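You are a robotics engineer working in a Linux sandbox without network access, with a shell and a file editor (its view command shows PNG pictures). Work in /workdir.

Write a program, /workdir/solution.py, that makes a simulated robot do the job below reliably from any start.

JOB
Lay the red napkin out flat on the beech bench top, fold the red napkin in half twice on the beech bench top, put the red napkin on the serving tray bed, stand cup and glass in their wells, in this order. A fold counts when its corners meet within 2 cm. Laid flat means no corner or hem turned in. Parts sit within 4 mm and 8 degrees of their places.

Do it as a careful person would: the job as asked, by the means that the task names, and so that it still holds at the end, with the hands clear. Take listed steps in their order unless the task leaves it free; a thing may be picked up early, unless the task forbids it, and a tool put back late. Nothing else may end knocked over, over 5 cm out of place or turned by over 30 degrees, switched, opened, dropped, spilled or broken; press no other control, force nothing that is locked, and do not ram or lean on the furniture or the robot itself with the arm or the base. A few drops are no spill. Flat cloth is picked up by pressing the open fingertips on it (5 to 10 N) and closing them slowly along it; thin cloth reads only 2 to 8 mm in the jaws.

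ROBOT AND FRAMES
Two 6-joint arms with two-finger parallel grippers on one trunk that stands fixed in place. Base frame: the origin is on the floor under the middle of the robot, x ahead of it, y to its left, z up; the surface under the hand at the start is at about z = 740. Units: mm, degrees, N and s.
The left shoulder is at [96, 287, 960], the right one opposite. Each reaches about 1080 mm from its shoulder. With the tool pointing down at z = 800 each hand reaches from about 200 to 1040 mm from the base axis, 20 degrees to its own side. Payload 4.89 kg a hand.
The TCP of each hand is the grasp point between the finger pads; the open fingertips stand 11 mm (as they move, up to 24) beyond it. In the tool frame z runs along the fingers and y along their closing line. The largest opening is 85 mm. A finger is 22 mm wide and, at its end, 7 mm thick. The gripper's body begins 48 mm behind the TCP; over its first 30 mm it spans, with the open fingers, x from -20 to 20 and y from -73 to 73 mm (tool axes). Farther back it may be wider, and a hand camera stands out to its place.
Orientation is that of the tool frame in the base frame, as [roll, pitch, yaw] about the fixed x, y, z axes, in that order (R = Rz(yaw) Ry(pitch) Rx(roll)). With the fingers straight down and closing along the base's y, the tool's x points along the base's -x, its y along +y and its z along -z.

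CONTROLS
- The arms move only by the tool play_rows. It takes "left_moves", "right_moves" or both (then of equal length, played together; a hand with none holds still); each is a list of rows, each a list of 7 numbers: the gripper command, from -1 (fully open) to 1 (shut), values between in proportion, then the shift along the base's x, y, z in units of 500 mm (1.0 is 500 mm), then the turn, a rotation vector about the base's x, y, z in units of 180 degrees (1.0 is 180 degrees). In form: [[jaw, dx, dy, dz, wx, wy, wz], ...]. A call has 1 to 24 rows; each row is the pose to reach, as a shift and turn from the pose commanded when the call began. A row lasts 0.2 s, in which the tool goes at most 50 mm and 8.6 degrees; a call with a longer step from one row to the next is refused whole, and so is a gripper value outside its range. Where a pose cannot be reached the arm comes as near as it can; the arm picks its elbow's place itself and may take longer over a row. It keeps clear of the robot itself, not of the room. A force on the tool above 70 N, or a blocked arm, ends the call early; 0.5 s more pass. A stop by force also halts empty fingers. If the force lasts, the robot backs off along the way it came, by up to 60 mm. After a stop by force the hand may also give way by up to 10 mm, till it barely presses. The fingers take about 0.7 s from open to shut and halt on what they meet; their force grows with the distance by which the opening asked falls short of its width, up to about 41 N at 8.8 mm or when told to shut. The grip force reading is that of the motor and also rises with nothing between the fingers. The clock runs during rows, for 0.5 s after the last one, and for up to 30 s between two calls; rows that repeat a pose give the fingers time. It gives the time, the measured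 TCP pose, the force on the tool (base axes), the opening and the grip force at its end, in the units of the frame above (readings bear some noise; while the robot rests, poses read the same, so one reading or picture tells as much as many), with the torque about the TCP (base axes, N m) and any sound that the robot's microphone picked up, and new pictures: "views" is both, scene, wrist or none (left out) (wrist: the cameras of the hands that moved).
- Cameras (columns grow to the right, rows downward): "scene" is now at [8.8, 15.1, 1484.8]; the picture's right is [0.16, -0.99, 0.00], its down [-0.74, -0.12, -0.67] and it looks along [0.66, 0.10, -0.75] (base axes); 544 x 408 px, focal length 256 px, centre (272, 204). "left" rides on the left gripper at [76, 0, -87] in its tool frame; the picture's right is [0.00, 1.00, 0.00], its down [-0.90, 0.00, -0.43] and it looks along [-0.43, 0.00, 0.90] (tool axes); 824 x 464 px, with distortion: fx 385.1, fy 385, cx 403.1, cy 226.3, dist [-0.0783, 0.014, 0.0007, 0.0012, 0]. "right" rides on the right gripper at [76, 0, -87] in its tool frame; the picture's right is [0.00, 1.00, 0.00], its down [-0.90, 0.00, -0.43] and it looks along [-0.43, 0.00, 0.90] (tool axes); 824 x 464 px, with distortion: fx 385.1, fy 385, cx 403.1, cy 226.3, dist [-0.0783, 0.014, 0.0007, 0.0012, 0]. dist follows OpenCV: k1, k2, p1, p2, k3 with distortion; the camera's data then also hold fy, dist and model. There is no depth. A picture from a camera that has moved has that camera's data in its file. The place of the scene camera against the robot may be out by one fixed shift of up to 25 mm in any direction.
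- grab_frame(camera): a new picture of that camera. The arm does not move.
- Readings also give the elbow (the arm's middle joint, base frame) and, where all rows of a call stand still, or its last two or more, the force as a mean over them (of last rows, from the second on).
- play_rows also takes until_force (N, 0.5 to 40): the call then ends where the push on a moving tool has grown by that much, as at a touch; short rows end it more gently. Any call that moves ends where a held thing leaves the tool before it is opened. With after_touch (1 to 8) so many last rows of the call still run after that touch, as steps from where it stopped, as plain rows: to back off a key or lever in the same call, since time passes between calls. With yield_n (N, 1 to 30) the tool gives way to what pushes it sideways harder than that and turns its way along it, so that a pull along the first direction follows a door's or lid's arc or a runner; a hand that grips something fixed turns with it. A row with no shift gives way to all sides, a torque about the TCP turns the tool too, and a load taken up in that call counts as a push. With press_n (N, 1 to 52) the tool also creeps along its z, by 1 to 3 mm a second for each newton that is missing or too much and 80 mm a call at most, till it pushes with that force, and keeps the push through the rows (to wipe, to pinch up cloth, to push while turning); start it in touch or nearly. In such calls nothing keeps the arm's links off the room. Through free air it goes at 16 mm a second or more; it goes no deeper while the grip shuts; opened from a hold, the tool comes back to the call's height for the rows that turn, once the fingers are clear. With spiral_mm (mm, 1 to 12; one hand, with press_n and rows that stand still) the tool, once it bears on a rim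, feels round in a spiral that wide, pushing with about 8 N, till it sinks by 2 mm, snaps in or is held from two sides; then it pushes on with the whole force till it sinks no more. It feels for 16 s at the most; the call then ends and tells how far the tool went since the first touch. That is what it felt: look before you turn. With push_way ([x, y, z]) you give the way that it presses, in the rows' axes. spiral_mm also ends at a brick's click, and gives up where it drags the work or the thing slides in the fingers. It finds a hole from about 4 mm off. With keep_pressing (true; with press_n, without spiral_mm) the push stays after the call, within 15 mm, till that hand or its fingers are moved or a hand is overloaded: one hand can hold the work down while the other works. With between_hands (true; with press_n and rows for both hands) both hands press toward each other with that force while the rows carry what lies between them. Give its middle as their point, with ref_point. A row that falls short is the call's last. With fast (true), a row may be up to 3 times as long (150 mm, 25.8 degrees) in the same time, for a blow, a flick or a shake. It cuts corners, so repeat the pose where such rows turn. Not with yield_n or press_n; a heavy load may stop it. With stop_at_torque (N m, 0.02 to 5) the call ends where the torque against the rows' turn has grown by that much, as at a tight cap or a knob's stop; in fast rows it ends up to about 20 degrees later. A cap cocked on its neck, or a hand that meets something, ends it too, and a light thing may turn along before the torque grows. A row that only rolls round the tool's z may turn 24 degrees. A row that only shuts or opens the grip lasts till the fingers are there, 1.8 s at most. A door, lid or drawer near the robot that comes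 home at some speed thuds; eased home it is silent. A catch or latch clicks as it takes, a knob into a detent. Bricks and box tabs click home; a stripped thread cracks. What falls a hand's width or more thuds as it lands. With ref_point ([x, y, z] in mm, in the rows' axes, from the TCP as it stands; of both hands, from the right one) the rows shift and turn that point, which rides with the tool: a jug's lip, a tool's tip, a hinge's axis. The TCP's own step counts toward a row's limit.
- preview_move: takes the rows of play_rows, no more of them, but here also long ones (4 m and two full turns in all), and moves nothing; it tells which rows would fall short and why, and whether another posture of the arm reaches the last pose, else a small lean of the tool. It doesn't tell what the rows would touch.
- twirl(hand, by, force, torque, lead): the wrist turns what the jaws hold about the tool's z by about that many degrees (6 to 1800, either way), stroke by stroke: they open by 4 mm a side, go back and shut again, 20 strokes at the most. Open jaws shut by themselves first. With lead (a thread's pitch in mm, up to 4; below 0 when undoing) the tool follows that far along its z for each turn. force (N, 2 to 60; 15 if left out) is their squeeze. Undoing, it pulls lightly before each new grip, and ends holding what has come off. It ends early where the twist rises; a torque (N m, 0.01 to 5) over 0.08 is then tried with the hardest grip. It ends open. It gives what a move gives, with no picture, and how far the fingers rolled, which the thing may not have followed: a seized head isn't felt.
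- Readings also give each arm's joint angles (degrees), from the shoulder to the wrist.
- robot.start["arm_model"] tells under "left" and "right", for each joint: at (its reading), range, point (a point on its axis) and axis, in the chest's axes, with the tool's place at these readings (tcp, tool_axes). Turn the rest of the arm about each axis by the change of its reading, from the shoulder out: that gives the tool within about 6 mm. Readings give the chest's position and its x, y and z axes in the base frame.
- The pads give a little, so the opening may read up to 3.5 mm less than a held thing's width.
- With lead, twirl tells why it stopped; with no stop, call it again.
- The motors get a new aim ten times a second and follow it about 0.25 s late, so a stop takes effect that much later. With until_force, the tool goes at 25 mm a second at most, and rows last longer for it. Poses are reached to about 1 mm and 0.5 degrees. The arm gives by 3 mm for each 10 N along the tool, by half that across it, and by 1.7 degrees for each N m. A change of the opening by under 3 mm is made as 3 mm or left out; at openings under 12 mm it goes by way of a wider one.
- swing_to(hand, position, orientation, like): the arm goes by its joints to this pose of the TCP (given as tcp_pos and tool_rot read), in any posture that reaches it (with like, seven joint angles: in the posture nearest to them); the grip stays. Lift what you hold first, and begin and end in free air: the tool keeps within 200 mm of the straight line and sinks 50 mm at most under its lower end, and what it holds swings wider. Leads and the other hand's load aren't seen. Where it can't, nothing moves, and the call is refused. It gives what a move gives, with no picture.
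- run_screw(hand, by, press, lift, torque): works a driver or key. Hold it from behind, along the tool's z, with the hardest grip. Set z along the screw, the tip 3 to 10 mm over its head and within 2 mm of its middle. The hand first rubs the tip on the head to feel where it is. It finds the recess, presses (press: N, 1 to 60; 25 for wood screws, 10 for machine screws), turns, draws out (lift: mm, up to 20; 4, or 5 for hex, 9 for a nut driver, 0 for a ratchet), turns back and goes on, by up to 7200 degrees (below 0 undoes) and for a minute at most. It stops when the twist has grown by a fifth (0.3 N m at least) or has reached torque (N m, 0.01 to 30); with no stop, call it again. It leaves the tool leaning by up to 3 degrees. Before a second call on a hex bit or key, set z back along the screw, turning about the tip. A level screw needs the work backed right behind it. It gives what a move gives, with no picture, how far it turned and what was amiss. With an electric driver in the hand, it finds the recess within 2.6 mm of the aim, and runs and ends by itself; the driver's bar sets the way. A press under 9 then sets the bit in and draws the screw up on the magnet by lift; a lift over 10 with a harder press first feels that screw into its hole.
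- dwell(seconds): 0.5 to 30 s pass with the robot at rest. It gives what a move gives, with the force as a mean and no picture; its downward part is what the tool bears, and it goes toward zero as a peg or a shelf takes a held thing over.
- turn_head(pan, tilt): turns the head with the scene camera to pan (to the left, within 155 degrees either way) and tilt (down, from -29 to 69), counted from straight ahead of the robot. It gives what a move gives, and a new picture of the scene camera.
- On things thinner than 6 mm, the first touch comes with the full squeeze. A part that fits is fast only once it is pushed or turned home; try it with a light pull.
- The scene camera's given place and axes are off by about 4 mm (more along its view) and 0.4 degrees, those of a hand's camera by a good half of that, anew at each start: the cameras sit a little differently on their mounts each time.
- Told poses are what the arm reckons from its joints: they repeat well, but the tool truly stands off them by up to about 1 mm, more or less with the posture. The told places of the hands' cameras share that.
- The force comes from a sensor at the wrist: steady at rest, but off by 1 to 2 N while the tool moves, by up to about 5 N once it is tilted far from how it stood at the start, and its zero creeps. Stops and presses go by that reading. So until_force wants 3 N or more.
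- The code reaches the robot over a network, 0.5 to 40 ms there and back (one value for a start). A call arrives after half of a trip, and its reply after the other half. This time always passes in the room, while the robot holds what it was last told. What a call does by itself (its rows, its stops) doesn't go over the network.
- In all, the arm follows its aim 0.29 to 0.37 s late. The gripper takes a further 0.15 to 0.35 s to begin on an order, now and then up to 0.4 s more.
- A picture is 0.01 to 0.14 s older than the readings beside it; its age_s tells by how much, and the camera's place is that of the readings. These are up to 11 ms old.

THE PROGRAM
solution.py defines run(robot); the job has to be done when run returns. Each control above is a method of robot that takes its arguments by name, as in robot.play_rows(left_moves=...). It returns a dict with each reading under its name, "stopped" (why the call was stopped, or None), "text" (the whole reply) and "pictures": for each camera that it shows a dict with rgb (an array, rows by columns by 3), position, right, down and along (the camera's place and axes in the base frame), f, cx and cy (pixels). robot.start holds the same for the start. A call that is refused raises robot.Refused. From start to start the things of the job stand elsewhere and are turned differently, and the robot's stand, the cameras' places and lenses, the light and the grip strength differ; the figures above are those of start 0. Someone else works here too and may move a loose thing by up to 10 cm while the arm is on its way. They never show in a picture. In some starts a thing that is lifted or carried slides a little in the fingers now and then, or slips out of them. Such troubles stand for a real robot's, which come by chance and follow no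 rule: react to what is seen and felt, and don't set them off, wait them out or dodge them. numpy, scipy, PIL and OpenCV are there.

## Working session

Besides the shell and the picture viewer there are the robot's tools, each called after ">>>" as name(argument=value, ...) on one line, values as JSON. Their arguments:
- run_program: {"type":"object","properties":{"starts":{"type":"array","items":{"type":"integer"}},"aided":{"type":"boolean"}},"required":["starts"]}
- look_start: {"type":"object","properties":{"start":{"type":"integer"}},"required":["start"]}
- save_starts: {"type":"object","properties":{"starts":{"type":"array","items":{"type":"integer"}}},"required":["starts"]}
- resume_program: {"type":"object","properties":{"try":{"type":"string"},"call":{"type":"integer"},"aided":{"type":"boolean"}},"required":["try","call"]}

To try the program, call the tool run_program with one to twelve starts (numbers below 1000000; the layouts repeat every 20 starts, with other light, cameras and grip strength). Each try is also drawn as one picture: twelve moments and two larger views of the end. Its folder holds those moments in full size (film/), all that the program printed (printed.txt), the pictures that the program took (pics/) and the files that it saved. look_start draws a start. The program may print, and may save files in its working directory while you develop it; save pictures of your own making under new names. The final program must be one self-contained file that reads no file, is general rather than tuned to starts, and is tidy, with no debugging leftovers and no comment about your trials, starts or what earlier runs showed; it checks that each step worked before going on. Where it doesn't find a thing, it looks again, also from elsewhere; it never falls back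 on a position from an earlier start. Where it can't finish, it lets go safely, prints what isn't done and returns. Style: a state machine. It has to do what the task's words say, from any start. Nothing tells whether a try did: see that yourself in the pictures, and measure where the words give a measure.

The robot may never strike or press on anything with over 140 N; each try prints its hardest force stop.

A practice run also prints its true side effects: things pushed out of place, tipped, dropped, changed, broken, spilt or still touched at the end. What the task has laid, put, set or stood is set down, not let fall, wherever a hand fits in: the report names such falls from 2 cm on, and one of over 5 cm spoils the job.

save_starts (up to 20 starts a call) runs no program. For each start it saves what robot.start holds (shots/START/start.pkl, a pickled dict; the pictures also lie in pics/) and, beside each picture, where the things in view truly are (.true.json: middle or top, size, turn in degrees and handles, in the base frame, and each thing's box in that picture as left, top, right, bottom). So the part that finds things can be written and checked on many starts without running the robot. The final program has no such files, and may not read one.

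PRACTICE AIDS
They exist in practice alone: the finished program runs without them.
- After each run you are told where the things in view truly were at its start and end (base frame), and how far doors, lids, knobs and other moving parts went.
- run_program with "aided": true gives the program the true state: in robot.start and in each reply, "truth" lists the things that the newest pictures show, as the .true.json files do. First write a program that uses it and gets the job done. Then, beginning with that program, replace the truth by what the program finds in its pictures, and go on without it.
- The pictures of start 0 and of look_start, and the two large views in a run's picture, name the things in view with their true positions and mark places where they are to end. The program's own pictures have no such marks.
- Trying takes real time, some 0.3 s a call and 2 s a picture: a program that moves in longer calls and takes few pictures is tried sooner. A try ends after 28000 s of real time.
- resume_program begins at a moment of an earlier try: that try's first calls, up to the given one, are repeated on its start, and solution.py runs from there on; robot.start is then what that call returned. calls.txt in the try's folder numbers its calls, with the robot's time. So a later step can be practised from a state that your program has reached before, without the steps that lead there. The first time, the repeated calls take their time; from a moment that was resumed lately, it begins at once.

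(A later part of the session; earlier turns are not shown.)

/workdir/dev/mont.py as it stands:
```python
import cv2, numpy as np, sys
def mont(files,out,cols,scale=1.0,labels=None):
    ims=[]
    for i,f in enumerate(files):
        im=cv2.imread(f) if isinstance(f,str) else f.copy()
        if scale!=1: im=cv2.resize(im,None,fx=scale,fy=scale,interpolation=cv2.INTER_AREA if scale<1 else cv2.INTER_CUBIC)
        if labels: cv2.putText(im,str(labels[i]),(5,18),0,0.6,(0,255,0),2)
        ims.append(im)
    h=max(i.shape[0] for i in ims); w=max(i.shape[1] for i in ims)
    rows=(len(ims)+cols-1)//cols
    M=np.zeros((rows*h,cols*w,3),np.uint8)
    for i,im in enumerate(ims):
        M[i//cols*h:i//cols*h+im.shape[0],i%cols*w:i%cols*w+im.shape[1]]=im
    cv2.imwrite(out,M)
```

View /workdir/runs/071_start4/film.png

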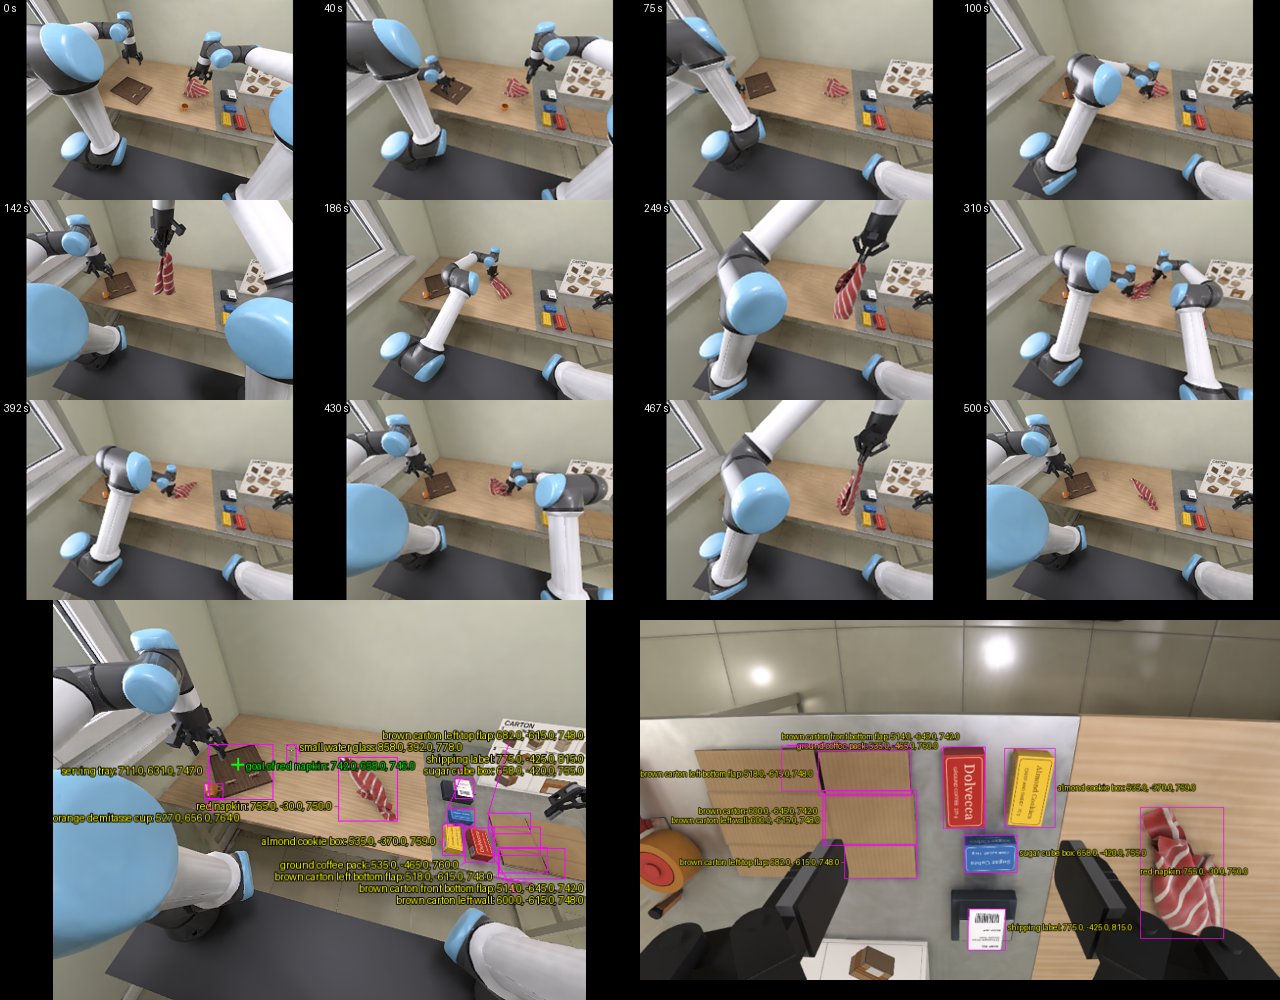

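```bash
cd /workdir; grep -E "^T |^tail|^lay|^pinched" runs/071_start1/log.txt | cut -c1-210 | head -50; cat dev/vt.py
```

```text
layout [ 286. -394.] [1070.  790.] [538. 294.] 118 [ 419.5 -236.5] [ 412. -316.] [ 688.2 -232.5] [ 596. -134.]
T inspected t 118.9 [[634, -107, 741], [734, -292, 759], [696, -193, 753], [810, -241, 749]] open 0.36 top 779.0 pairs [ 92.1 106.2 221.4]
pinched t 128.8 | l [675.5, 536.2, 839.6, -6.9, 0.1, -0.1] F[0.5, -0.3, 0.2] gap 80.8 ff 0.1 | r [619.8, -130.4, 741.3, 52.6, 0.4, 0.1] F[1.0, 0.7, 6.7] gap 2.0 ff 34.5
lay [ 596. -134.] -30 True
T hang t 137.8 [[393, 22, 1255], [399, -44, 982], [396, 18, 1126], [411, -22, 1035]] open 0.09 top 1272.0 pairs [ 58.6 100.5 280.9]
T laid t 144.7 [[818, -224, 784], [636, -170, 744], [712, -152, 741], [672, -168, 740]] open 0.27 top 801.0 pairs [ 36.3  43.1 194. ]
tail [643.3 -84.8] 226
pinched t 169.8 | l [659.6, -103.1, 741.8, -48.9, 0.1, 0.1] F[-0.4, -0.1, 6.8] gap 2.4 ff 15.4 | r [797.6, -250.6, 860.5, 52.7, 0.0, -0.0] F[0.5, -1.0, 0.1] gap 34.0 ff 0.0
lay [ 596. -134.] 15 True
T hang t 180.6 [[396, -164, 913], [335, -224, 892], [363, -211, 1168], [336, -216, 1129]] open 0.1 top 1263.0 pairs [ 47.7  88.1 277.7]
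T laid t 187.6 [[628, -123, 751], [546, -216, 741], [780, -58, 755], [739, -67, 751]] open 0.26 top 792.0 pairs [ 42.2 124.3 282.7]
tail [ 553.  -230.1] 309
pinched t 199.4 | l [820.1, -73.9, 770.1, -49.0, 0.2, 0.1] F[0.0, -0.7, -0.4] gap 2.4 ff 16.3 | r [576.3, -220.2, 741.2, 23.6, 0.5, -0.1] F[1.7, 0.6, 7.4] gap 6.8 ff 29.3
lay [ 596. -134.] -30 True
T hang t 213.4 [[357, 3, 972], [349, -2, 1259], [370, -9, 986], [394, -48, 848]] open 0.11 top 1275.0 pairs [ 22.6 139.1 416. ]
T laid t 220.3 [[586, -111, 752], [775, -247, 786], [591, -205, 755], [492, -113, 741]] open 0.31 top 803.0 pairs [ 94.2  94.7 316.3]
tail [ 493.3 -116.8] 332
pinched t 234.2 | l [514.0, -131.2, 741.6, -35.8, -0.0, -0.4] F[-0.6, -0.7, 6.4] gap 2.0 ff 34.8 | r [797.3, -250.3, 769.6, 23.5, 0.3, -0.3] F[0.3, 0.3, 0.0] gap 2.0 ff 12.5
lay [ 596. -134.] 15 True
T hang t 245.8 [[427, -221, 964], [350, -182, 810], [381, -188, 943], [326, -178, 1244]] open 0.14 top 1251.0 pairs [ 60.4 136.7 434.7]
T laid t 252.8 [[585, -139, 744], [469, -169, 750], [578, -70, 763], [801, -51, 772]] open 0.38 top 780.0 pairs [ 71.9 120.  353. ]
tail [ 473.  -172.1] 362
pinched t 264.0 | l [821.0, -73.5, 770.1, -35.7, 0.1, -0.2] F[-0.4, 0.2, -0.1] gap 2.0 ff 35.2 | r [497.0, -175.3, 741.3, -8.3, 0.2, 0.4] F[1.1, 0.1, 5.7] gap 7.2 ff 24.8
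lay [ 596. -134.] -30 True
T hang t 277.7 [[376, -1, 1009], [360, -4, 1242], [318, 38, 1098], [475, -3, 864]] open 0.15 top 1278.0 pairs [113.2 155.8 395.1]
T laid t 284.6 [[592, -250, 741], [784, -249, 769], [628, -207, 764], [634, -62, 742]] open 0.27 top 805.0 pairs [ 60.6 146.8 241.2]
tail [587.3 -74.8] 274
pinched t 304.6 | l [607.7, -88.9, 743.4, -35.3, 0.1, -0.2] F[-0.2, -1.1, 7.7] gap 6.8 ff 9.0 | r [797.2, -250.6, 859.6, -8.4, -0.0, -0.2] F[0.0, 0.0, 0.1] gap 33.6 ff 0.0
lay [ 596. -134.] 15 True
T hang t 315.0 [[431, -228, 958], [353, -268, 858], [309, -168, 982], [333, -208, 1199]] open 0.12 top 1256.0 pairs [133.  138.1 346.8]
T laid t 322.0 [[691, -168, 741], [516, -233, 742], [607, -36, 751], [793, -93, 750]] open 0.34 top 784.0 pairs [126.9 156.8 310.5]
tail [ 517.  -230.1] 341
pinched t 334.6 | l [819.8, -73.8, 769.9, -35.3, -0.1, -0.1] F[0.5, 0.2, -0.4] gap 2.0 ff 34.4 | r [539.4, -218.9, 741.3, 26.0, -0.0, 0.1] F[-1.3, -0.3, 9.3] gap 2.0 ff 34.4
lay [ 596. -134.] -30 True
T hang t 348.2 [[337, -11, 943], [369, -25, 1234], [357, -47, 951], [459, 5, 827]] open 0.15 top 1253.0 pairs [ 42.  168.8 417.9]
T laid t 355.1 [[555, -122, 753], [792, -266, 757], [545, -141, 741], [601, -27, 741]] open 0.34 top 786.0 pairs [ 24.6 106.2 306.4]
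tail [553.3 -14.8] 339
pinched t 369.2 | l [570.4, -32.9, 745.2, -44.0, 0.4, -0.3] F[-0.1, -1.4, 7.0] gap 2.0 ff 35.2 | r [796.8, -249.5, 769.7, 25.6, -0.0, 0.1] F[-0.1, 0.4, 0.2] gap 1.6 ff 34.8
lay [ 596. -134.] 15 True
T hang t 381.9 [[374, -255, 946], [329, -281, 873], [371, -143, 1000], [335, -181, 1191]] open 0.12 top 1254.0 pairs [ 89.6 124.4 333.4]
T laid t 388.8 [[604, -213, 742], [550, -291, 751], [652, -71, 749], [794, -61, 742]] open 0.29 top 783.0 pairs [ 95.3 142.5 335.4]
tail [ 553.  -288.1] 343
pinched t 401.3 | l [820.6, -73.8, 769.8, -44.1, -0.1, 0.2] F[0.8, -0.1, -0.1] gap 2.0 ff 34.6 | r [569.5, -269.4, 739.7, 49.8, -0.2, 0.2] F[-0.8, -0.5, 5.5] gap 2.0 ff 35.1
lay [ 596. -134.] -30 True
T hang t 415.0 [[289, -14, 972], [360, -21, 1265], [320, 38, 982], [490, -51, 946]] open 0.14 top 1268.0 pairs [ 61.4 195.2 345.8]
T laid t 422.0 [[533, -210, 743], [785, -266, 793], [568, -146, 742], [669, -144, 741]] open 0.25 top 795.0 pairs [ 73.  101.  262.9]
tail [ 535.3 -206.8] 265
pinched t 436.5 | l [559.8, -202.7, 741.1, 13.2, 0.3, -0.3] F[-0.1, -0.6, 7.2] gap 0.0 ff 28.4 | r [796.9, -250.2, 859.5, 49.7, -0.2, 0.1] F[0.4, 0.2, -0.7] gap 34.0 ff 0.1
T inspected t 443.3 [[575, -241, 741], [827, -318, 747], [613, -171, 741], [703, -164, 741]] open 0.27 top 779.0 pairs [ 79.6  90.3 263.6]
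pinched t 452.8 | l [430.2, 479.6, 1060.4, 0.1, 0.3, 0.0] F[0.3, -0.3, 0.0] gap 84.8 ff 0.1 | r [838.7, -289.0, 742.5, 73.1, 0.1, 0.2] F[0.7, -0.9, 6.2] gap 3.2 ff 35.1
import sys,glob,json,os,pickle
for f in ('a_motion.py','dev.py','b_vision.py'): exec(open('/workdir/src/'+f).read())
log=lambda *a: None
from mont import mont
def loadpic(png,gap=85):
    d=json.load(open(png[:-4]+'.json')); d['rgb']=cv2.imread(png)[...,::-1].copy(); p=Picture(d); p.hide_fingers(gap); return p
def pics(run,cam='*'):
    return sorted(f for f in glob.glob(run+'/pics/*_'+cam+'.png') if 'scene' not in f)
```

```bash
cd /workdir; grep -nE "^==|gripped|touched|layout|SETBACK|tray " runs/071_start4/log.txt | cut -c1-230 | head -24; sed -n 1,200p runs/071_start4/calls.txt | awk '$2>60 && $2<118' | cut -c1-150 | head -50
```

```text
2:== survey 0.0
3:  tray score 0.89 0.74
5:layout [ 438. -298.] [1226.  890.] [674. 478.] 252 [562.5 -32.5] [ 624. -196.] [ 841.3 -124.5] [638.   2.]
6:== prepare 3.8
9:tray [675.7 482. ] -106.8 [array([696.2, 351.5]), array([586.4, 384.6])]
20:== clear_workplace 45.9
23:gripped cup t 58.8 | l [559.2, -47.4, 767.1, -0.2, -0.1, -0.1] F[-0.1, 0.1, 0.4] gap 55.1 ff 18.3 | r [430.0, -480.0, 1060.3, -0.4, 0.3, 0.3] F[0.2, -0.2, -0.3] gap 85.1 ff 0.0
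24:touched True 7.0 carrying -1.3 t 73.9 | l [498.9, 693.0, 774.0, 54.1, 0.1, 0.1] F[0.0, -0.3, -0.1] gap 54.0 ff 17.8 | r [430.0, -480.1, 1060.3, -0.4, 0.3, 0.3] F[0.4, 0.0, -0.3] gap 85.1 ff 0.0
25:touched True 7.0 carrying -1.3 t 75.0 | l [498.8, 692.9, 774.0, 53.6, 0.1, 0.1] F[0.4, -0.2, -0.1] gap 54.0 ff 18.5 | r [430.0, -480.0, 1060.3, -0.4, 0.3, 0.3] F[0.0, -0.2, -0.1] gap 85.1 ff 0.1
26:touched True 7.0 carrying -1.3 t 76.1 | l [498.3, 692.7, 774.0, 53.6, 0.1, 0.1] F[0.4, 0.0, -0.2] gap 54.0 ff 17.8 | r [430.0, -480.0, 1060.3, -0.4, 0.3, 0.3] F[0.1, -0.1, 0.0] gap 85.1 ff 0.0
27:touched True 6.7 carrying -1.3 t 77.2 | l [498.3, 692.6, 773.7, 53.6, 0.1, 0.1] F[0.4, -0.3, -0.7] gap 54.0 ff 18.4 | r [430.1, -480.0, 1060.3, -0.4, 0.3, 0.3] F[0.0, -0.3, 0.0] gap 85.1 ff 0.1
28:== clear_workplace 80.4
31:gripped glass t 94.9 | l [626.4, -195.8, 788.0, -44.8, -0.1, -0.1] F[0.3, 0.1, 0.2] gap 51.1 ff 21.8 | r [430.1, -479.6, 1060.3, 0.1, -0.0, 0.2] F[0.2, -0.1, -0.2] gap 85.1 ff 0.1
32:touched True 0.1 carrying -1.1 t 111.9 | l [858.1, 391.9, 788.1, -24.2, 0.2, -0.1] F[0.6, -0.1, 0.5] gap 50.7 ff 21.3 | r [430.2, -479.6, 1060.3, 0.1, -0.0, 0.2] F[0.1, -0.1, -0.3] gap 85.1 ff 0.1
33:== clear_workplace 115.4
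34:== look_at_napkin 115.4
35:== inspect 115.4
38:== pick_tip 119.4
40:== hang_from_one 132.5
44:== take_tail 149.2
47:== hang_from_one 168.0
51:== take_tail 186.2
54:== hang_from_one 205.8
58:== take_tail 223.7
41 64.3 s play_rows
42 69.7 s play_rows
43 72.8 s play_rows
44 73.9 s play_rows
45 75.0 s play_rows
46 76.1 s play_rows
47 77.2 s play_rows
48 79.2 s play_rows
49 80.4 s play_rows
50 83.4 s play_rows
51 83.4 s grab_frame
52 88.8 s play_rows
53 88.8 s grab_frame
54 91.8 s play_rows
55 94.9 s play_rows
56 100.3 s play_rows
57 105.8 s play_rows
58 108.8 s play_rows
59 111.9 s play_rows
60 114.2 s play_rows
61 115.4 s play_rows
```

```bash
cd /workdir/src; for f in x_base.py x_common.py x_f1.py x_f3.py x_f6.py x_g1.py x_g3.py x_c1.py x_z1.py x_m1.py; do echo "### $f"; cat $f; done | cut -c1-220
```

```text
### x_base.py


class Exp(Job):
    def oc(self,tag):
        oc=truth(self.hands,tag); d=lambda i,j: round(norm(oc[i]-oc[j]))
        log('Q',tag,d(0,1),d(1,2),d(2,3),d(3,0),'diag',d(0,2),d(1,3),'z',(oc[:,2]-740).astype(int).tolist()); return oc
    def upto(self,state,stops):
        for _ in range(30):
            if state.__name__ in stops: return state
            log('==',state.__name__,self.hands.reading['time_s'])
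            try: state=state()
            except Setback as e:
                log('SETBACK',e); self.nset+=1
                if self.nset>4: raise
                state=self.recover
        raise Setback('loop')
    def quick(self):
        self.upto(self.survey,('inspect',))
        oc=self.oc('heap')[:,:2]; A,B=oc[0],oc[3]; h=unit(A-B); n=left_of(h)
        if (oc.mean(0)-A)@n<0: n=-n
        a,b=A-h*16+n*12,B+h*16+n*12
        for g in pairs_of_grips(a,b):
            if self.hands.route({k:at_height(p,HOVER) for k,p in g.items()}) is not None: break
        self.hands.travel({k:at_height(p,HOVER) for k,p in g.items()},gap=40)
        self.pinch({k:shifted(p,up=0) for k,p in g.items()},40)
        P=self.hands.poses(); w=unit(P['left'][:2]-P['right'][:2]); s=(300-norm(P['left'][:2]-P['right'][:2]))/2
        self.hands.move({k:[within_reach(k,at_height(p,100)),within_reach(k,at_height(shifted(p,SIDE[k]*w*s),150))] for k,p in P.items()},step=30)
        self.hang_from_corners()
    def run(self):
        self.nset=0
        try: self.experiment()
        except Setback as e: log('SETBACK',e,'END')
    def pull(self,a,b,force,hold,press=10,most=40):
        hands=self.hands
        for grips in pairs_of_grips(a,b):
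            hover={h:at_height(p,HOVER) for h,p in grips.items()}
            if hands.route(hover) is None: continue
            hands.travel(hover,gap=0.0)
            hands.move({h:[at_height(p,4)] for h,p in grips.items()},step=25.0)
            hands.grip(HANDS,[0]*5,press_n=press)
            w=unit(grips['left'][:2]-grips['right'][:2]); out=[]
            for k in range(most//5):
                hands.move({h:[shifted(p,SIDE[h]*w*2.5)] for h,p in hands.poses().items()},step=2.5,press_n=press)
                f=(hands.force('right')[:2]-hands.force('left')[:2])@w/2; out.append(round(f,1))
                if f>force: break
            log('pulled',out,round(norm(hands.pose('left')[:2]-hands.pose('right')[:2])-norm(a-b)))
            if hold: hands.call('dwell',seconds=hold)
            hands.move({h:[at_height(p,HOVER)] for h,p in hands.poses().items()})
            return
        log('no grips')
def run(robot):
    V.update(variant()); Exp(robot).run()
### x_common.py
class Picture:
    def __init__(s,d): s.d=d
def pinch(H,spots,opening,force,dg=15,z=5):
    H.move({h:[at_height(p,45),at_height(p,z)] for h,p in spots.items()},gap=opening)
    H.grip(list(spots),[opening]*5+list(np.arange(opening,11,-dg)[1:])+[0,0,0,0,0],press_n=force)
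    show(H,'pinched')
def go(H,goals,height=150):
    P=H.poses()
    H.move({h:[at_height(P[h],max(height,P[h][2]-BENCH_Z)),at_height(g,height)] for h,g in goals.items()})
def spots_of(a,b,inset):
    u=unit(a-b); return a-u*inset,b+u*inset,u
def lay(H,hands,d,v,back,views=None):
    mv=H.move
    H.move=lambda ways,**k: mv({h:[within_reach(h,p) for p in w] for h,w in ways.items()},**k)
    P={h:H.pose(h) for h in hands}; hang=v.get('hang',205); run=v.get('run',200); tilt=v.get('tilt',30)
    lean=np.r_[0,0,0,0,-d*tilt*v.get('hl',0)]; fw=v.get('fw',50)
    H.move({h:[shifted(at_height(P[h],100),d*0),shifted(at_height(P[h],hang+10),d*fw),shifted(at_height(P[h],hang+10),-d*back)+lean] for h in hands},step=30)
    H.call('dwell',seconds=1.5); log('gaps',[H.gap(h) for h in hands])
    truth(H,'hang')
    for amount in v.get('stretch',[]):
        Q=H.poses(); w=unit(Q['left'][:2]-Q['right'][:2])
        H.move({'left':[shifted(Q['left'],w*amount/2)],'right':[shifted(Q['right'],-w*amount/2)]},step=2); H.call('dwell',seconds=1.0); show(H,'stretch'); truth(H,'stretched')
    if v.get('stretch'):
        Q=H.poses(); w=unit(Q['left'][:2]-Q['right'][:2]); k=sum(v['stretch'])/2
        P={'left':shifted(P['left'],w*k),'right':shifted(P['right'],-w*k)}
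    if v.get('dwell'): H.call('dwell',seconds=v['dwell']); truth(H,'dwelt')
    for ax in v.get('shake',[]):
        Q={h:H.pose(h) for h in hands}; w={'z':np.r_[0,0,1.0,0,0,0],'d':np.r_[d,0,0,0,0],'r':np.r_[left_of(d),0,0,0,0]}[ax[0]]*ax[1]
        rows={h:[Q[h]+w*k for k in ax[2]] for h in hands}
        H.play(rows,{h:[0]*len(ax[2]) for h in hands},fast=True); truth(H,'shaken '+ax[0])
    H.move({h:[shifted(at_height(P[h],z),d*(s-back))+np.r_[0,0,0,0,-d*a*tilt] for s,z,a in v.get('path',((15,170,0),(run-30,28,1),(run,v.get('end',10),1)))] for h in hands},step=v.get('step',25))
    H.move({h:[shifted(H.pose(h),up=6)] for h in hands},gap=v.get('rel',30))
    H.move({h:[shifted(H.pose(h),d*v.get('sweep',0),v.get('sweep',0)*0.5),shifted(H.pose(h),d*v.get('sweep',0),v.get('sweep',0)*0.5)-np.r_[tool_axes(H.pose(h))[:,2]*90,0,0,0]] for h in hands},views='wrist')
    return truth(H,'off')
### x_f1.py
def run(robot):
    v=variant(); H=Hands(robot); oc=truth(H,'start')[:,:2]
    far,near,u=spots_of((oc[1]+oc[2])/2,(oc[0]+oc[3])/2,14); d=left_of(u)*v['d1']
    far=far+d*v['bias1']; near=near+d*v['bias1']
    sp={'left':pose(far,0,bearing(u)),'right':pose(near,0,bearing(u))}
    H.move({'right':[pose(near-[0,100],250,0)]}); go(H,sp)
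    pinch(H,sp,50,9)
    oc=lay(H,HANDS,d,v,110)[:,:2]
    A=(oc[1]+oc[2])/2; B=(oc[0]+oc[3])/2; M=(A+B)/2; u=unit(A-B); d=left_of(u)*v['d1']
    a,b=M+d*172,M
    if a[1]<b[1]: a,b=b,a
    a,b,w=spots_of(a,b,v.get('in2',16)); e=u*v['d2']; a=a+e*v['bias2']; b=b+e*v['bias2']
    sp={'left':pose(a,0,bearing(-w)),'right':pose(b,0,bearing(w))}
    H.move({'left':[pose(a+[0,150],150,-45)],'right':[pose(b-[0,150],150,45)]}); go(H,sp)
    pinch(H,sp,v['gap2'],10)
    oc=lay(H,HANDS,e,v,110)[:,:2]
    H.move({'left':[pose([550,450],250,0)],'right':[pose(oc.mean(0)+e*87,230,0,(-20,0))]},gap=85,views='wrist')
### x_f3.py
def run(robot):
    v=variant(); H=Hands(robot); oc=truth(H,'start')[:,:2]
    far,near,u=spots_of((oc[1]+oc[2])/2,(oc[0]+oc[3])/2,14); d=left_of(u)*v['d1']
    sp={'left':pose(far,0,bearing(u)),'right':pose(near,0,bearing(u))}
    H.move({'right':[pose(near-[0,100],250,0)]}); go(H,sp)
    pinch(H,sp,44,9)
    oc=lay(H,HANDS,d,v,110)[:,:2]
    H.move({'left':[pose([550,520],250,0)],'right':[pose(oc.mean(0)+d*40,260,0,(-10,0))]},gap=85,views='wrist')
### x_f6.py
def short(op): return 13.0*(op/85.0)**2.4
def run(robot):
    v=variant(); H=Hands(robot); oc=truth(H,'start')[:,:2]
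    A=(oc[1]+oc[2])/2; B=(oc[0]+oc[3])/2; M=(A+B)/2; u=unit(A-B); d=left_of(u)
    M=M+u*v.get('off',0); op=v['gap2']
    a,b=M+d*(176-v['ina']),M+d*v['inb']; w=d; e=u*v['d2']
    sp={'left':pose(a,0,bearing(-w),-w*v['la']),'right':pose(b,0,bearing(w),w*v['lb'])}
    sp={'left':pose(a,0,bearing(-w),-w*v['la']),'right':pose(b,0,bearing(-w),w*v['lb'])} if v.get('flip') else sp
    sp={h:nearest_yaw(h,p) for h,p in sp.items()}; log(sp)
    H.move({'left':[pose(a+[0,150],150,sp['left'][3]/2)],'right':[pose(b-[0,150],150,sp['right'][3]/2)]}); go(H,sp,100)
    def at(h,o,z):
        p=sp[h]; lean=norm(p[4:]); q=at_height(p,z+11*np.sin(np.radians(lean))); q[:2]+=tool_axes(p)[:2,2]*short(o); q[2]+=tool_axes(p)[2,2]*short(op); return q
    H.move({h:[at(h,op,45),at(h,op,7)] for h in HANDS},gap=op); show(H,'low')
    ops=[op]*6+list(np.arange(op,11,-10)[1:])+[0]*5
    H.play({h:[at(h,o,7) for o in ops] for h in HANDS},{h:ops for h in HANDS},press_n=v.get('force',10),push_way=[0,0,-1]); show(H,'pinched')
    H.call('grab_frame',camera='left'); H.call('grab_frame',camera='right')
    oc=lay(H,HANDS,e,v,v.get('back',110))[:,:2]
    H.move({'left':[pose([550,450],250,0)],'right':[pose(oc.mean(0)+e*87,230,0,(-10,0))]},gap=85,views='wrist')
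### x_g1.py
def run(robot):
    v=variant(); H=Hands(robot); oc=truth(H,'start')
    H.move({'right':[pose([500,-100],200,0)]})
    for k,(op,c,w,force,dg) in enumerate(v['tests']):
        A=(oc[1]+oc[2])[:2]/2; B=(oc[0]+oc[3])[:2]/2; u=unit(A-B); d=left_of(u)
        h=HANDS[k%2]; ids=[1,2] if k%2==0 else [0,3]; inward=-u if k%2==0 else u; C=A if k%2==0 else B
        p=within_reach(h,pose(C+inward*c+d*w,0,bearing(u)-90))
        go(H,{h:p},60)
        H.move({h:[at_height(p,5)]},gap=op)
        H.grip([h],[op]*5+list(np.arange(op,11,-dg)[1:])+[0,0,0,0],press_n=force); g0=H.gap(h)
        H.move({h:[shifted(at_height(p,110),inward*30)]},step=25); H.call('grab_frame',camera='scene'); n=np.array(thing(H)['own_corners'])
        g1=H.gap(h); H.call('grab_frame',camera=h)
        H.move({h:[shifted(at_height(p,8),-inward*op/2)]},step=25)
        H.move({h:[shifted(H.pose(h),up=5)]},gap=op*0.6);H.move({h:[shifted(H.pose(h),up=50),shifted(H.pose(h),[0,200*SIDE[h]],up=100)]})
        H.call('grab_frame',camera='scene'); o=np.array(thing(H)['own_corners']); i,j=ids
        log((op,c,w,force,dg),h[0],'gap',g0,g1,'z up',n[ids,2]-740,'| offs before',(oc[i]-oc[j])[:2],'up',(n[i]-n[j])[:2],'after',(o[i]-o[j])[:2],'z',o[ids,2]-740,'len',round(norm(o[0]-o[1])),round(norm(o[3]-o[2])))
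        oc=o
### x_g3.py
def looking(xy,height,yaw,back=25.0):
    p=pose(xy,height,yaw,-back*heading(yaw))
    p[:3]-=tool_axes(p)@np.array([76,0,-87-TIP])
    return p
def run(robot):
    v=variant(); H=Hands(robot); oc=truth(H,'start')[:,:2]
    A=(oc[1]+oc[2])/2; B=(oc[0]+oc[3])/2; u=unit(A-B); d=left_of(u)
    H.move({'right':[looking(B-d*210+u*30,170,bearing(d),-30)]},gap=85)
    p=pose(B+u*22+d*(176-v['in']),0,bearing(u)-180+v.get('yaw',8))
    go(H,{'left':p},100); H.move({'left':[at_height(p,5)]},gap=v['op']); H.picture('left')
    H.grip(['left'],[v['op']]*5+[v['op']-15,0,0,0],press_n=7); show(H,'pinched'); H.picture('left')
    P=H.pose('left')
    for a,b,z in v['poses']:
        H.move({'left':[shifted(at_height(P,z),u*a-d*b)]},step=20); truth(H,str((a,b,z))); H.picture('right')
    show(H,'end')
### x_c1.py
def run(robot):
    v=variant(); H=Hands(robot); oc=truth(H,'start')[:,:2]; n=thing(H); log(n)
    bed=thing(H,'serving tray bed'); B=np.array(bed['top'][:2])
    K=oc.mean(0); cs=np.array(n['corners'])[:,:2]; C=cs[np.argmax(np.linalg.norm(cs-K,axis=1))]
    d=unit(C-K); a0=bearing(d); a1=67.0; ins=v['inset']
    H.move({'right':[pose([500,-250],250,0)]})
    flip=180*v.get('flip',0)
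    p=pose(C-d*ins,0,a0-flip); go(H,{'left':p}); H.picture('left')
    pinch(H,{'left':p},v['op'],8); truth(H,'pinched')
    G=H.pose('left')[:2]; R=norm(G-K)-124
    end=B+heading(a1)*R; run_in=end-heading(a1)*330
    way=[]; c=G-d*R*1.2
    pts=[G+(run_in-G)*t for t in np.linspace(0,1,5)]+[run_in+(end-run_in)*t for t in np.linspace(0,1,12)[1:]]
    for q in pts:
        c=q-unit(q-c)*R*1.2; way.append(pose(q,v['lift'],bearing(q-c)-flip))
    way[-1]=at_height(way[-1],16); way[-2]=at_height(way[-2],26)
    H.move({'left':way[:9]},step=20); truth(H,'mid')
    H.move({'left':way[9:]},step=20); truth(H,'there')
    if v.get('press'): H.grip(['left'],[0,0,0,0,15,30,45,60,v['op']+8,v['op']+8,v['op']+8],press_n=v['press'])
    else: H.grip(['left'],[v['op']]*3)
    H.move({'left':[at_height(H.pose('left'),120),pose(B-[60,0],200,0,(-15,0))]},gap=85,views='wrist'); truth(H,'off'); log(thing(H))
### x_z1.py
def run(robot):
    v=variant(); H=Hands(robot); oc=truth(H,'start')[:,:2]; op=v['op']; c=op/2+v['tail']
    A=(oc[1]+oc[2])/2; B=(oc[0]+oc[3])/2; u=unit(A-B); d=left_of(u)
    b=B+u*c+d*v['w']; a=B+u*(c+4)+d*(172-18)
    sp={'left':pose(a,0,bearing(-d)),'right':pose(b,0,bearing(d))}
    H.move({'left':[pose(a+[0,150],150,-45)],'right':[pose(b-[0,150],150,45)]}); go(H,sp)
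    pinch(H,sp,op,10); truth(H,'pinched')
    L=353-c-op/2; P=H.poses()
    def way(pts,step=25,**k): H.move({h:[within_reach(h,shifted(at_height(P[h],z),u*s)) for s,z in pts] for h in HANDS},step=step,**k)
    way([(80,120),(200,L+30),(-20,L+30)],30); H.call('dwell',seconds=1.5); truth(H,'hang'); log('gaps',[H.gap(h) for h in HANDS])
    half=(L+v['tail'])/2
    way([(10,L+10),(100,L-40),(210,L-half-15)]); o=truth(H,'lower')[:,:2]
    s2=((o[1]+o[2])/2-P['right'][:2])@u+v['tail']
    way([(s2+half-v['tail'],L-half-8),(s2+0.5*(L-half),0.68*(L-half)),(s2,v['hover'])],20); o=truth(H,'hover',True)[:,:2]; H.picture('right'); H.picture('left')
    Q=H.poses(); tgt=(o[1]+o[2])/2; e=tgt+u*v['tail']+d*v['w']-Q['right'][:2]; log('corr',e)
    H.move({h:[shifted(Q[h],e),at_height(shifted(Q[h],e),10)] for h in HANDS},step=6)
    H.grip(HANDS,[0]*5,press_n=v['press']); truth(H,'pressed'); H.picture('right'); Q=H.poses()
    ops=list(np.arange(12,op+v.get('more',0),8))+[op+v.get('more',0)]*3
    H.play({h:[shifted(Q[h],u*o_/2) for o_ in ([0]+ops)[:-1]] for h in HANDS},{h:ops for h in HANDS},press_n=v['press']); truth(H,'wiped'); H.picture('right')
    H.move({h:[shifted(H.pose(h),up=70)] for h in HANDS},step=15); oc=truth(H,'off')[:,:2]; H.picture('right')
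    H.move({'left':[pose([550,450],250,0)],'right':[pose(oc.mean(0)+u*87,230,0,(-10,0))]},gap=85); H.picture('right')
### x_m1.py

def setup(robot, low, high, tray):
    V.update(variant())
    J=Job(robot); b=Bench.__new__(Bench); b.low,b.high=np.array(low,float),np.array(high,float)
    J.layout=Layout(b,Tray(tray[:2],tray[2]),()); return J,J.hands
def oc(H):
    H.call('grab_frame',camera='scene'); return np.array(thing(H)['own_corners'],float)
def closeup(J,xy,tag,hand,yaws,h=170,ahead=0):
    for yaw in yaws:
        p=nearest_yaw(hand,looking_down(xy-h*np.tan(np.radians(ahead))*heading(yaw),h,yaw,12-ahead))
        J.hands.travel({hand:p},gap=85); P=J.hands.picture(hand); u,v=P.project(np.r_[xy,745]).astype(int)
        im=np.pad(P.rgb,((100,100),(100,100),(0,0)))[v:v+200,u:u+200,::-1]; cv2.imwrite(f'c_{tag}_{int(yaw)}.png',cv2.resize(im,None,fx=2,fy=2,interpolation=cv2.INTER_CUBIC))
def run(robot):
    J,H=setup(robot,(435,-295),(1225,895),(673,481,253))
    C=oc(H); print(C.tolist()); k=1
    out=unit(C[k,:2]-C[(k+2)%4,:2]); tip=C[(k+2)%4,:2]+495*out
    H.travel({'right':Hands.REST['right']})
    if V.get('look'):
        closeup(J,C[k,:2],'a','left',[45,-45,135],h=150,ahead=30)
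    for z,press in V['sweeps']:
        yaw=bearing(out)+90
        a=nearest_yaw('left',pose(tip-50*out,z,yaw),180)
        if press:
            hold=nearest_yaw('right',pose(tip-230*out,4,yaw),180)
            H.travel({'left':at_height(a,40),'right':at_height(hold,40)},gap=0)
            H.move({'right':[hold]},step=20); H.grip(['right'],[0]*5,press_n=8,keep_pressing=True)
        else: H.travel({'left':at_height(a,40)},gap=0)
        H.move({'left':[a]},step=20)
        if press:
            H.grip(['left'],[0]*4,press_n=press); a=H.pose('left')
            H.move({'left':[shifted(a,62*out)]},step=6,press_n=press)
        else: H.move({'left':[shifted(a,62*out)]},step=6)
        print('end',H.force('left'),height_of(H.pose('left')).round(1),oc(H)[k])
        H.move({h:[at_height(p,60)] for h,p in H.poses().items() if height_of(p)<50})
        print(z,press,oc(H).tolist())
        closeup(J,tip-10*out,f'b{z}_{press}','left',[45],h=150,ahead=30)
```

```bash
cd /workdir/runs; for r in $(ls -d */ | sed 's/_.*//' | sort -u); do n=$(ls -d ${r}_* | wc -l); d=$(ls -d ${r}_* | head -1); echo "$r n=$n $(basename $d) $(grep -h '^variant' ${r}_*/log.txt 2>/dev/null| head -1 | cut -c1-110) | $(grep -c . $d/log.txt 2>/dev/null)"; done 2>/dev/null
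```

```text
002 n=1 002_start0  | 
003 n=2 003_start7  | 
004 n=6 004_start2  | 
005 n=1 005_start9  | 14
006 n=1 006_start9  | 21
007 n=1 007_start9  | 11
008 n=1 008_start9  | 22
009 n=1 009_start9 variant {'k': 'edge', 'inset': 12, 'along': 18, 'gap': 40, 'roll': 0} 17:58:45 | 9
010 n=1 010_start9 variant {'k': 'diag', 'inset': 24, 'gap': 70} 17:59:47 | 9
011 n=1 011_start9 variant {'k': 'edge', 'inset': 36, 'along': 18, 'gap': 60, 'roll': 0} 18:00:55 | 9
012 n=12 012_start109 variant {'f': {'gap': 30, 'inset': 20, 'tin': 33, 'tilt': 48}, 'p': {'inset': 12, 'gap': 40, 'roll': 0}} 18:04 | 42
013 n=1 013_start9 variant {'inset': 14, 'gap': 40, 'force': 8, 'dir': 1, 'back': 0, 'tilt': 0} 18:20:02 | 20
014 n=1 014_start9 variant {'inset': 14, 'gap': 60, 'force': 10, 'dir': -1, 'back': 0, 'tilt': 30} 18:21:41 | 20
015 n=1 015_start9 variant {'hands': 1, 'at': 70, 'gap': 70, 'force': 10, 'dir': 1, 'tilt': 20} 18:25:17 | 16
016 n=1 016_start9 variant {'d1': 1, 'bias1': 0, 'd2': -1, 'bias2': 0, 'gap2': 60, 'tilt': 25} | 2
017 n=1 017_start9 variant {'d1': 1, 'bias1': 0, 'd2': -1, 'bias2': 0, 'gap2': 60, 'tilt': 25} | 10
018 n=1 018_start9 variant {'tests': [{'inset': 16, 'gap': 60, 'force': 10, 'gs': [[60, 50, 40], [30, 20], [0, 0]]}, {'inset': 16 | 14
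019 n=1 019_start9 variant {'tests': [{'at': [22, 22], 'by': [0, -12], 'force': 0, 'z': 4}, {'at': [22, 22], 'by': [-12, 0], 'for | 34
020 n=1 020_start9 variant {'d1': 1, 'bias1': 0, 'd2': -1, 'bias2': 0, 'gap2': 44, 'in2': 24, 'tilt': 25, 'dwell': 6, 'shake': [[ | 6
021 n=12 021_start1000  | 4
022 n=1 022_start9 variant {'ina': 18, 'inb': 26, 'd2': -1, 'gap2': 44, 'tilt': 25} | 6
023 n=1 023_start9 variant {'ina': 18, 'inb': 26, 'd2': -1, 'gap2': 44, 'tilt': 25, 'path': [[30, 190, 0], [170, 125, 0], [280, 2 | 4
024 n=1 024_start9 variant {'ina': 18, 'inb': 26, 'd2': 1, 'gap2': 44, 'tilt': 25, 'path': [[30, 190, 0], [170, 125, 0], [280, 28 | 5
025 n=1 025_start9 variant {'ina': 18, 'inb': 24, 'd2': -1, 'gap2': 36, 'tilt': 25, 'path': [[30, 190, 0], [170, 125, 0], [280, 2 | 4
026 n=1 026_start9 variant {'ina': 18, 'inb': 26, 'd2': -1, 'gap2': 44, 'tilt': 25, 'path': [[30, 190, 0.6], [170, 125, 0.6], [28 | 6
027 n=1 027_start9 variant {'ina': 18, 'inb': 24, 'd2': -1, 'gap2': 40, 'tilt': 25, 'path': [[30, 190, 0.6], [170, 125, 0.6], [28 | 6
028 n=1 028_start9 variant {'d1': 1, 'tilt': 20, 'path': [[30, 190, 0], [130, 135, 0], [245, 28, 1], [270, 10, 1]], 'stretch': [5 | 3
029 n=1 029_start9 variant {'d1': -1, 'tilt': 20, 'path': [[30, 190, 0], [130, 135, 0], [245, 28, 1], [270, 10, 1]], 'stretch': [ | 13
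030 n=1 030_start9 variant {'d1': 1, 'tilt': 20, 'path': [[30, 190, 0], [100, 140, 0], [205, 28, 1], [230, 10, 1]], 'pulls': [10, | 15
031 n=1 031_start9 variant {'d1': 1, 'tilt': 20, 'path': [[30, 190, 0], [100, 140, 0], [205, 28, 1], [230, 10, 1]]} | 4
032 n=1 032_start9 variant {'ina': 18, 'inb': 26, 'd2': -1, 'gap2': 44, 'tilt': 25, 'path': [[30, 190, 0.6], [130, 135, 0.6], [24 | 6
033 n=1 033_start9 variant {'ina': 14, 'inb': 18, 'd2': -1, 'gap2': 44, 'tilt': 25, 'path': [[30, 190, 0.6], [130, 135, 0.6], [24 | 6
034 n=1 034_start9 variant {'tests': [[44, 31, 20, 10, 15], [44, 31, 20, 10, 15], [44, 31, 20, 5, 15], [44, 31, 26, 15, 15]]} | 2
035 n=1 035_start9 variant {'tests': [[72, 45, 20, 10, 15], [72, 45, 20, 10, 15], [72, 45, 20, 5, 15], [60, 45, 20, 10, 15]]} | 2
036 n=1 036_start9 variant {'tests': [[44, 31, 20, 10, 15], [44, 31, 20, 10, 15], [44, 31, 20, 10, 15], [44, 31, 20, 10, 15], [44 | 8
037 n=1 037_start9 variant {'tests': [[72, 45, 20, 10, 15], [72, 45, 20, 10, 15], [72, 45, 20, 10, 15], [72, 45, 20, 10, 15], [60 | 8
038 n=1 038_start9 variant {'ina': 18, 'inb': 22, 'd2': -1, 'gap2': 80, 'tilt': 25, 'path': [[30, 190, 0.6], [130, 135, 0.6], [24 | 6
039 n=1 039_start9 variant {'ina': 18, 'inb': 22, 'd2': -1, 'gap2': 72, 'tilt': 25, 'path': [[30, 190, 0.6], [130, 135, 0.6], [24 | 6
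040 n=1 040_start9 variant {'ina': 18, 'inb': 22, 'd2': -1, 'gap2': 52, 'tilt': 25, 'path': [[30, 190, 0.6], [130, 135, 0.6], [24 | 6
041 n=1 041_start9 variant {'ina': 18, 'inb': 20, 'd2': -1, 'gap2': 85, 'tilt': 0, 'path': [[30, 190, 0.6], [130, 135, 0.6], [240 | 8
042 n=1 042_start9 variant {'op': 72, 'inb': 20, 'off': 0, 'end': 0} | 9
043 n=1 043_start9 variant {'op': 72, 'inb': 20, 'off': 4, 'end': 4} | 9
044 n=1 044_start9 variant {'ina': 18, 'inb': 40, 'd2': -1, 'gap2': 52, 'tilt': 25, 'path': [[30, 190, 0.6], [130, 135, 0.6], [24 | 6
045 n=1 045_start9 variant {'ina': 18, 'inb': 40, 'd2': -1, 'gap2': 76, 'tilt': 25, 'path': [[30, 190, 0.6], [130, 135, 0.6], [24 | 6
046 n=1 046_start9 variant {'ina': 18, 'inb': 40, 'd2': -1, 'gap2': 64, 'tilt': 25, 'path': [[30, 190, 0.6], [130, 135, 0.6], [24 | 6
047 n=1 047_start9 variant {'op': 64, 'tail': 12, 'w': 22, 'hover': 30, 'press': 4} | 12
048 n=1 048_start9 variant {'in': 12, 'op': 44, 'poses': [[20, 20, 70], [60, 60, 112], [90, 90, 112], [70, 100, 140], [40, 120, 1 | 11
049 n=1 049_start9 variant {'inset': 22, 'op': 56, 'lift': 32, 'flip': 1} | 9
050 n=3 050_start10 variant {} | 282
051 n=12 051_start0 variant {'limit': 520, 'setbacks': 4} | 151
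052 n=1 052_start4 variant {'look': 1, 'sweeps': [[4, 0], [4, 2]]} | 1
053 n=12 053_start1 variant {'limit': 560, 'setbacks': 4} | 130
054 n=12 054_start15 variant {'taut1': 328, 'wait': 1} | 86
055 n=1 055_start4 variant {'pulls': [[1, 3, 4, 0], [1, 3, 7, 10]]} | 8
056 n=1 056_start9 variant {'layout': [[334, -394], [1126, 794], [593, 517, 202]], 'at': [60, 30, 6], 'pat': {'z': 0.5}} | 15
057 n=1 057_start4 variant {} | 5
058 n=1 058_start4 variant {'L': 25, 'tilt': 25, 'g': 64, 'deep': 18, 'arc': [[3, 12], [12, 24]], 'back': 35, 'end': 12} | 14
059 n=1 059_start4 variant {} | 12
060 n=1 060_start4 variant {'side': 42, 'inset': 12, 'op': 40, 'close': 'across'} | 6
061 n=1 061_start4 variant {'side': 42, 'inset': 24, 'op': 44, 'close': 'across'} | 6
062 n=1 062_start4 variant {'side': 13, 'inset': 13, 'op': 38, 'close': 'diag'} | 3
063 n=1 063_start4 variant {'side': 36, 'inset': 14, 'op': 40, 'close': 'along'} | 6
064 n=1 064_start4 variant {} | 16
065 n=1 065_start4 variant {} | 3
066 n=1 066_start4 variant {'t2': 0} | 3
067 n=1 067_start4 variant {'op2': 64, 'inh': 30} | 3
068 n=1 068_start4 variant {} | 11
069 n=1 069_start4 variant {'t2': 0} | 11
070 n=1 070_start4 variant {'op2': 64, 'inh': 30} | 11
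071 n=12 071_start0 variant {'limit': 480, 'setbacks': 6, 'stop': 'serve_napkin', 'f2': 8, 'ins': 32} | 116
```

```bash
cd /workdir/runs/071_start4; python3 -c "
import cv2,numpy as np,glob
fs=sorted(glob.glob('film/*.png'))
ims=[cv2.imread(fs[i]) for i in (0,2,4,11)]
print(ims[0].shape)
cv2.imwrite('/workdir/dev/m.png',np.vstack([np.hstack(ims[:2]),np.hstack(ims[2:])]))"; cat printed.txt | head; sed -n 30,42p calls.txt
```

```text
(400, 640, 3)
Not done: fold the napkin twice; put the napkin on the tray; stand the cup in its well; stand the glass in its well
30 43.0 s dwell
31 43.0 s grab_frame
32 44.9 s play_rows
33 45.9 s dwell
34 45.9 s grab_frame
35 48.1 s play_rows
36 48.1 s grab_frame
37 52.7 s play_rows
38 52.7 s grab_frame
39 55.8 s play_rows
40 58.8 s play_rows
41 64.3 s play_rows
42 69.7 s play_rows
```

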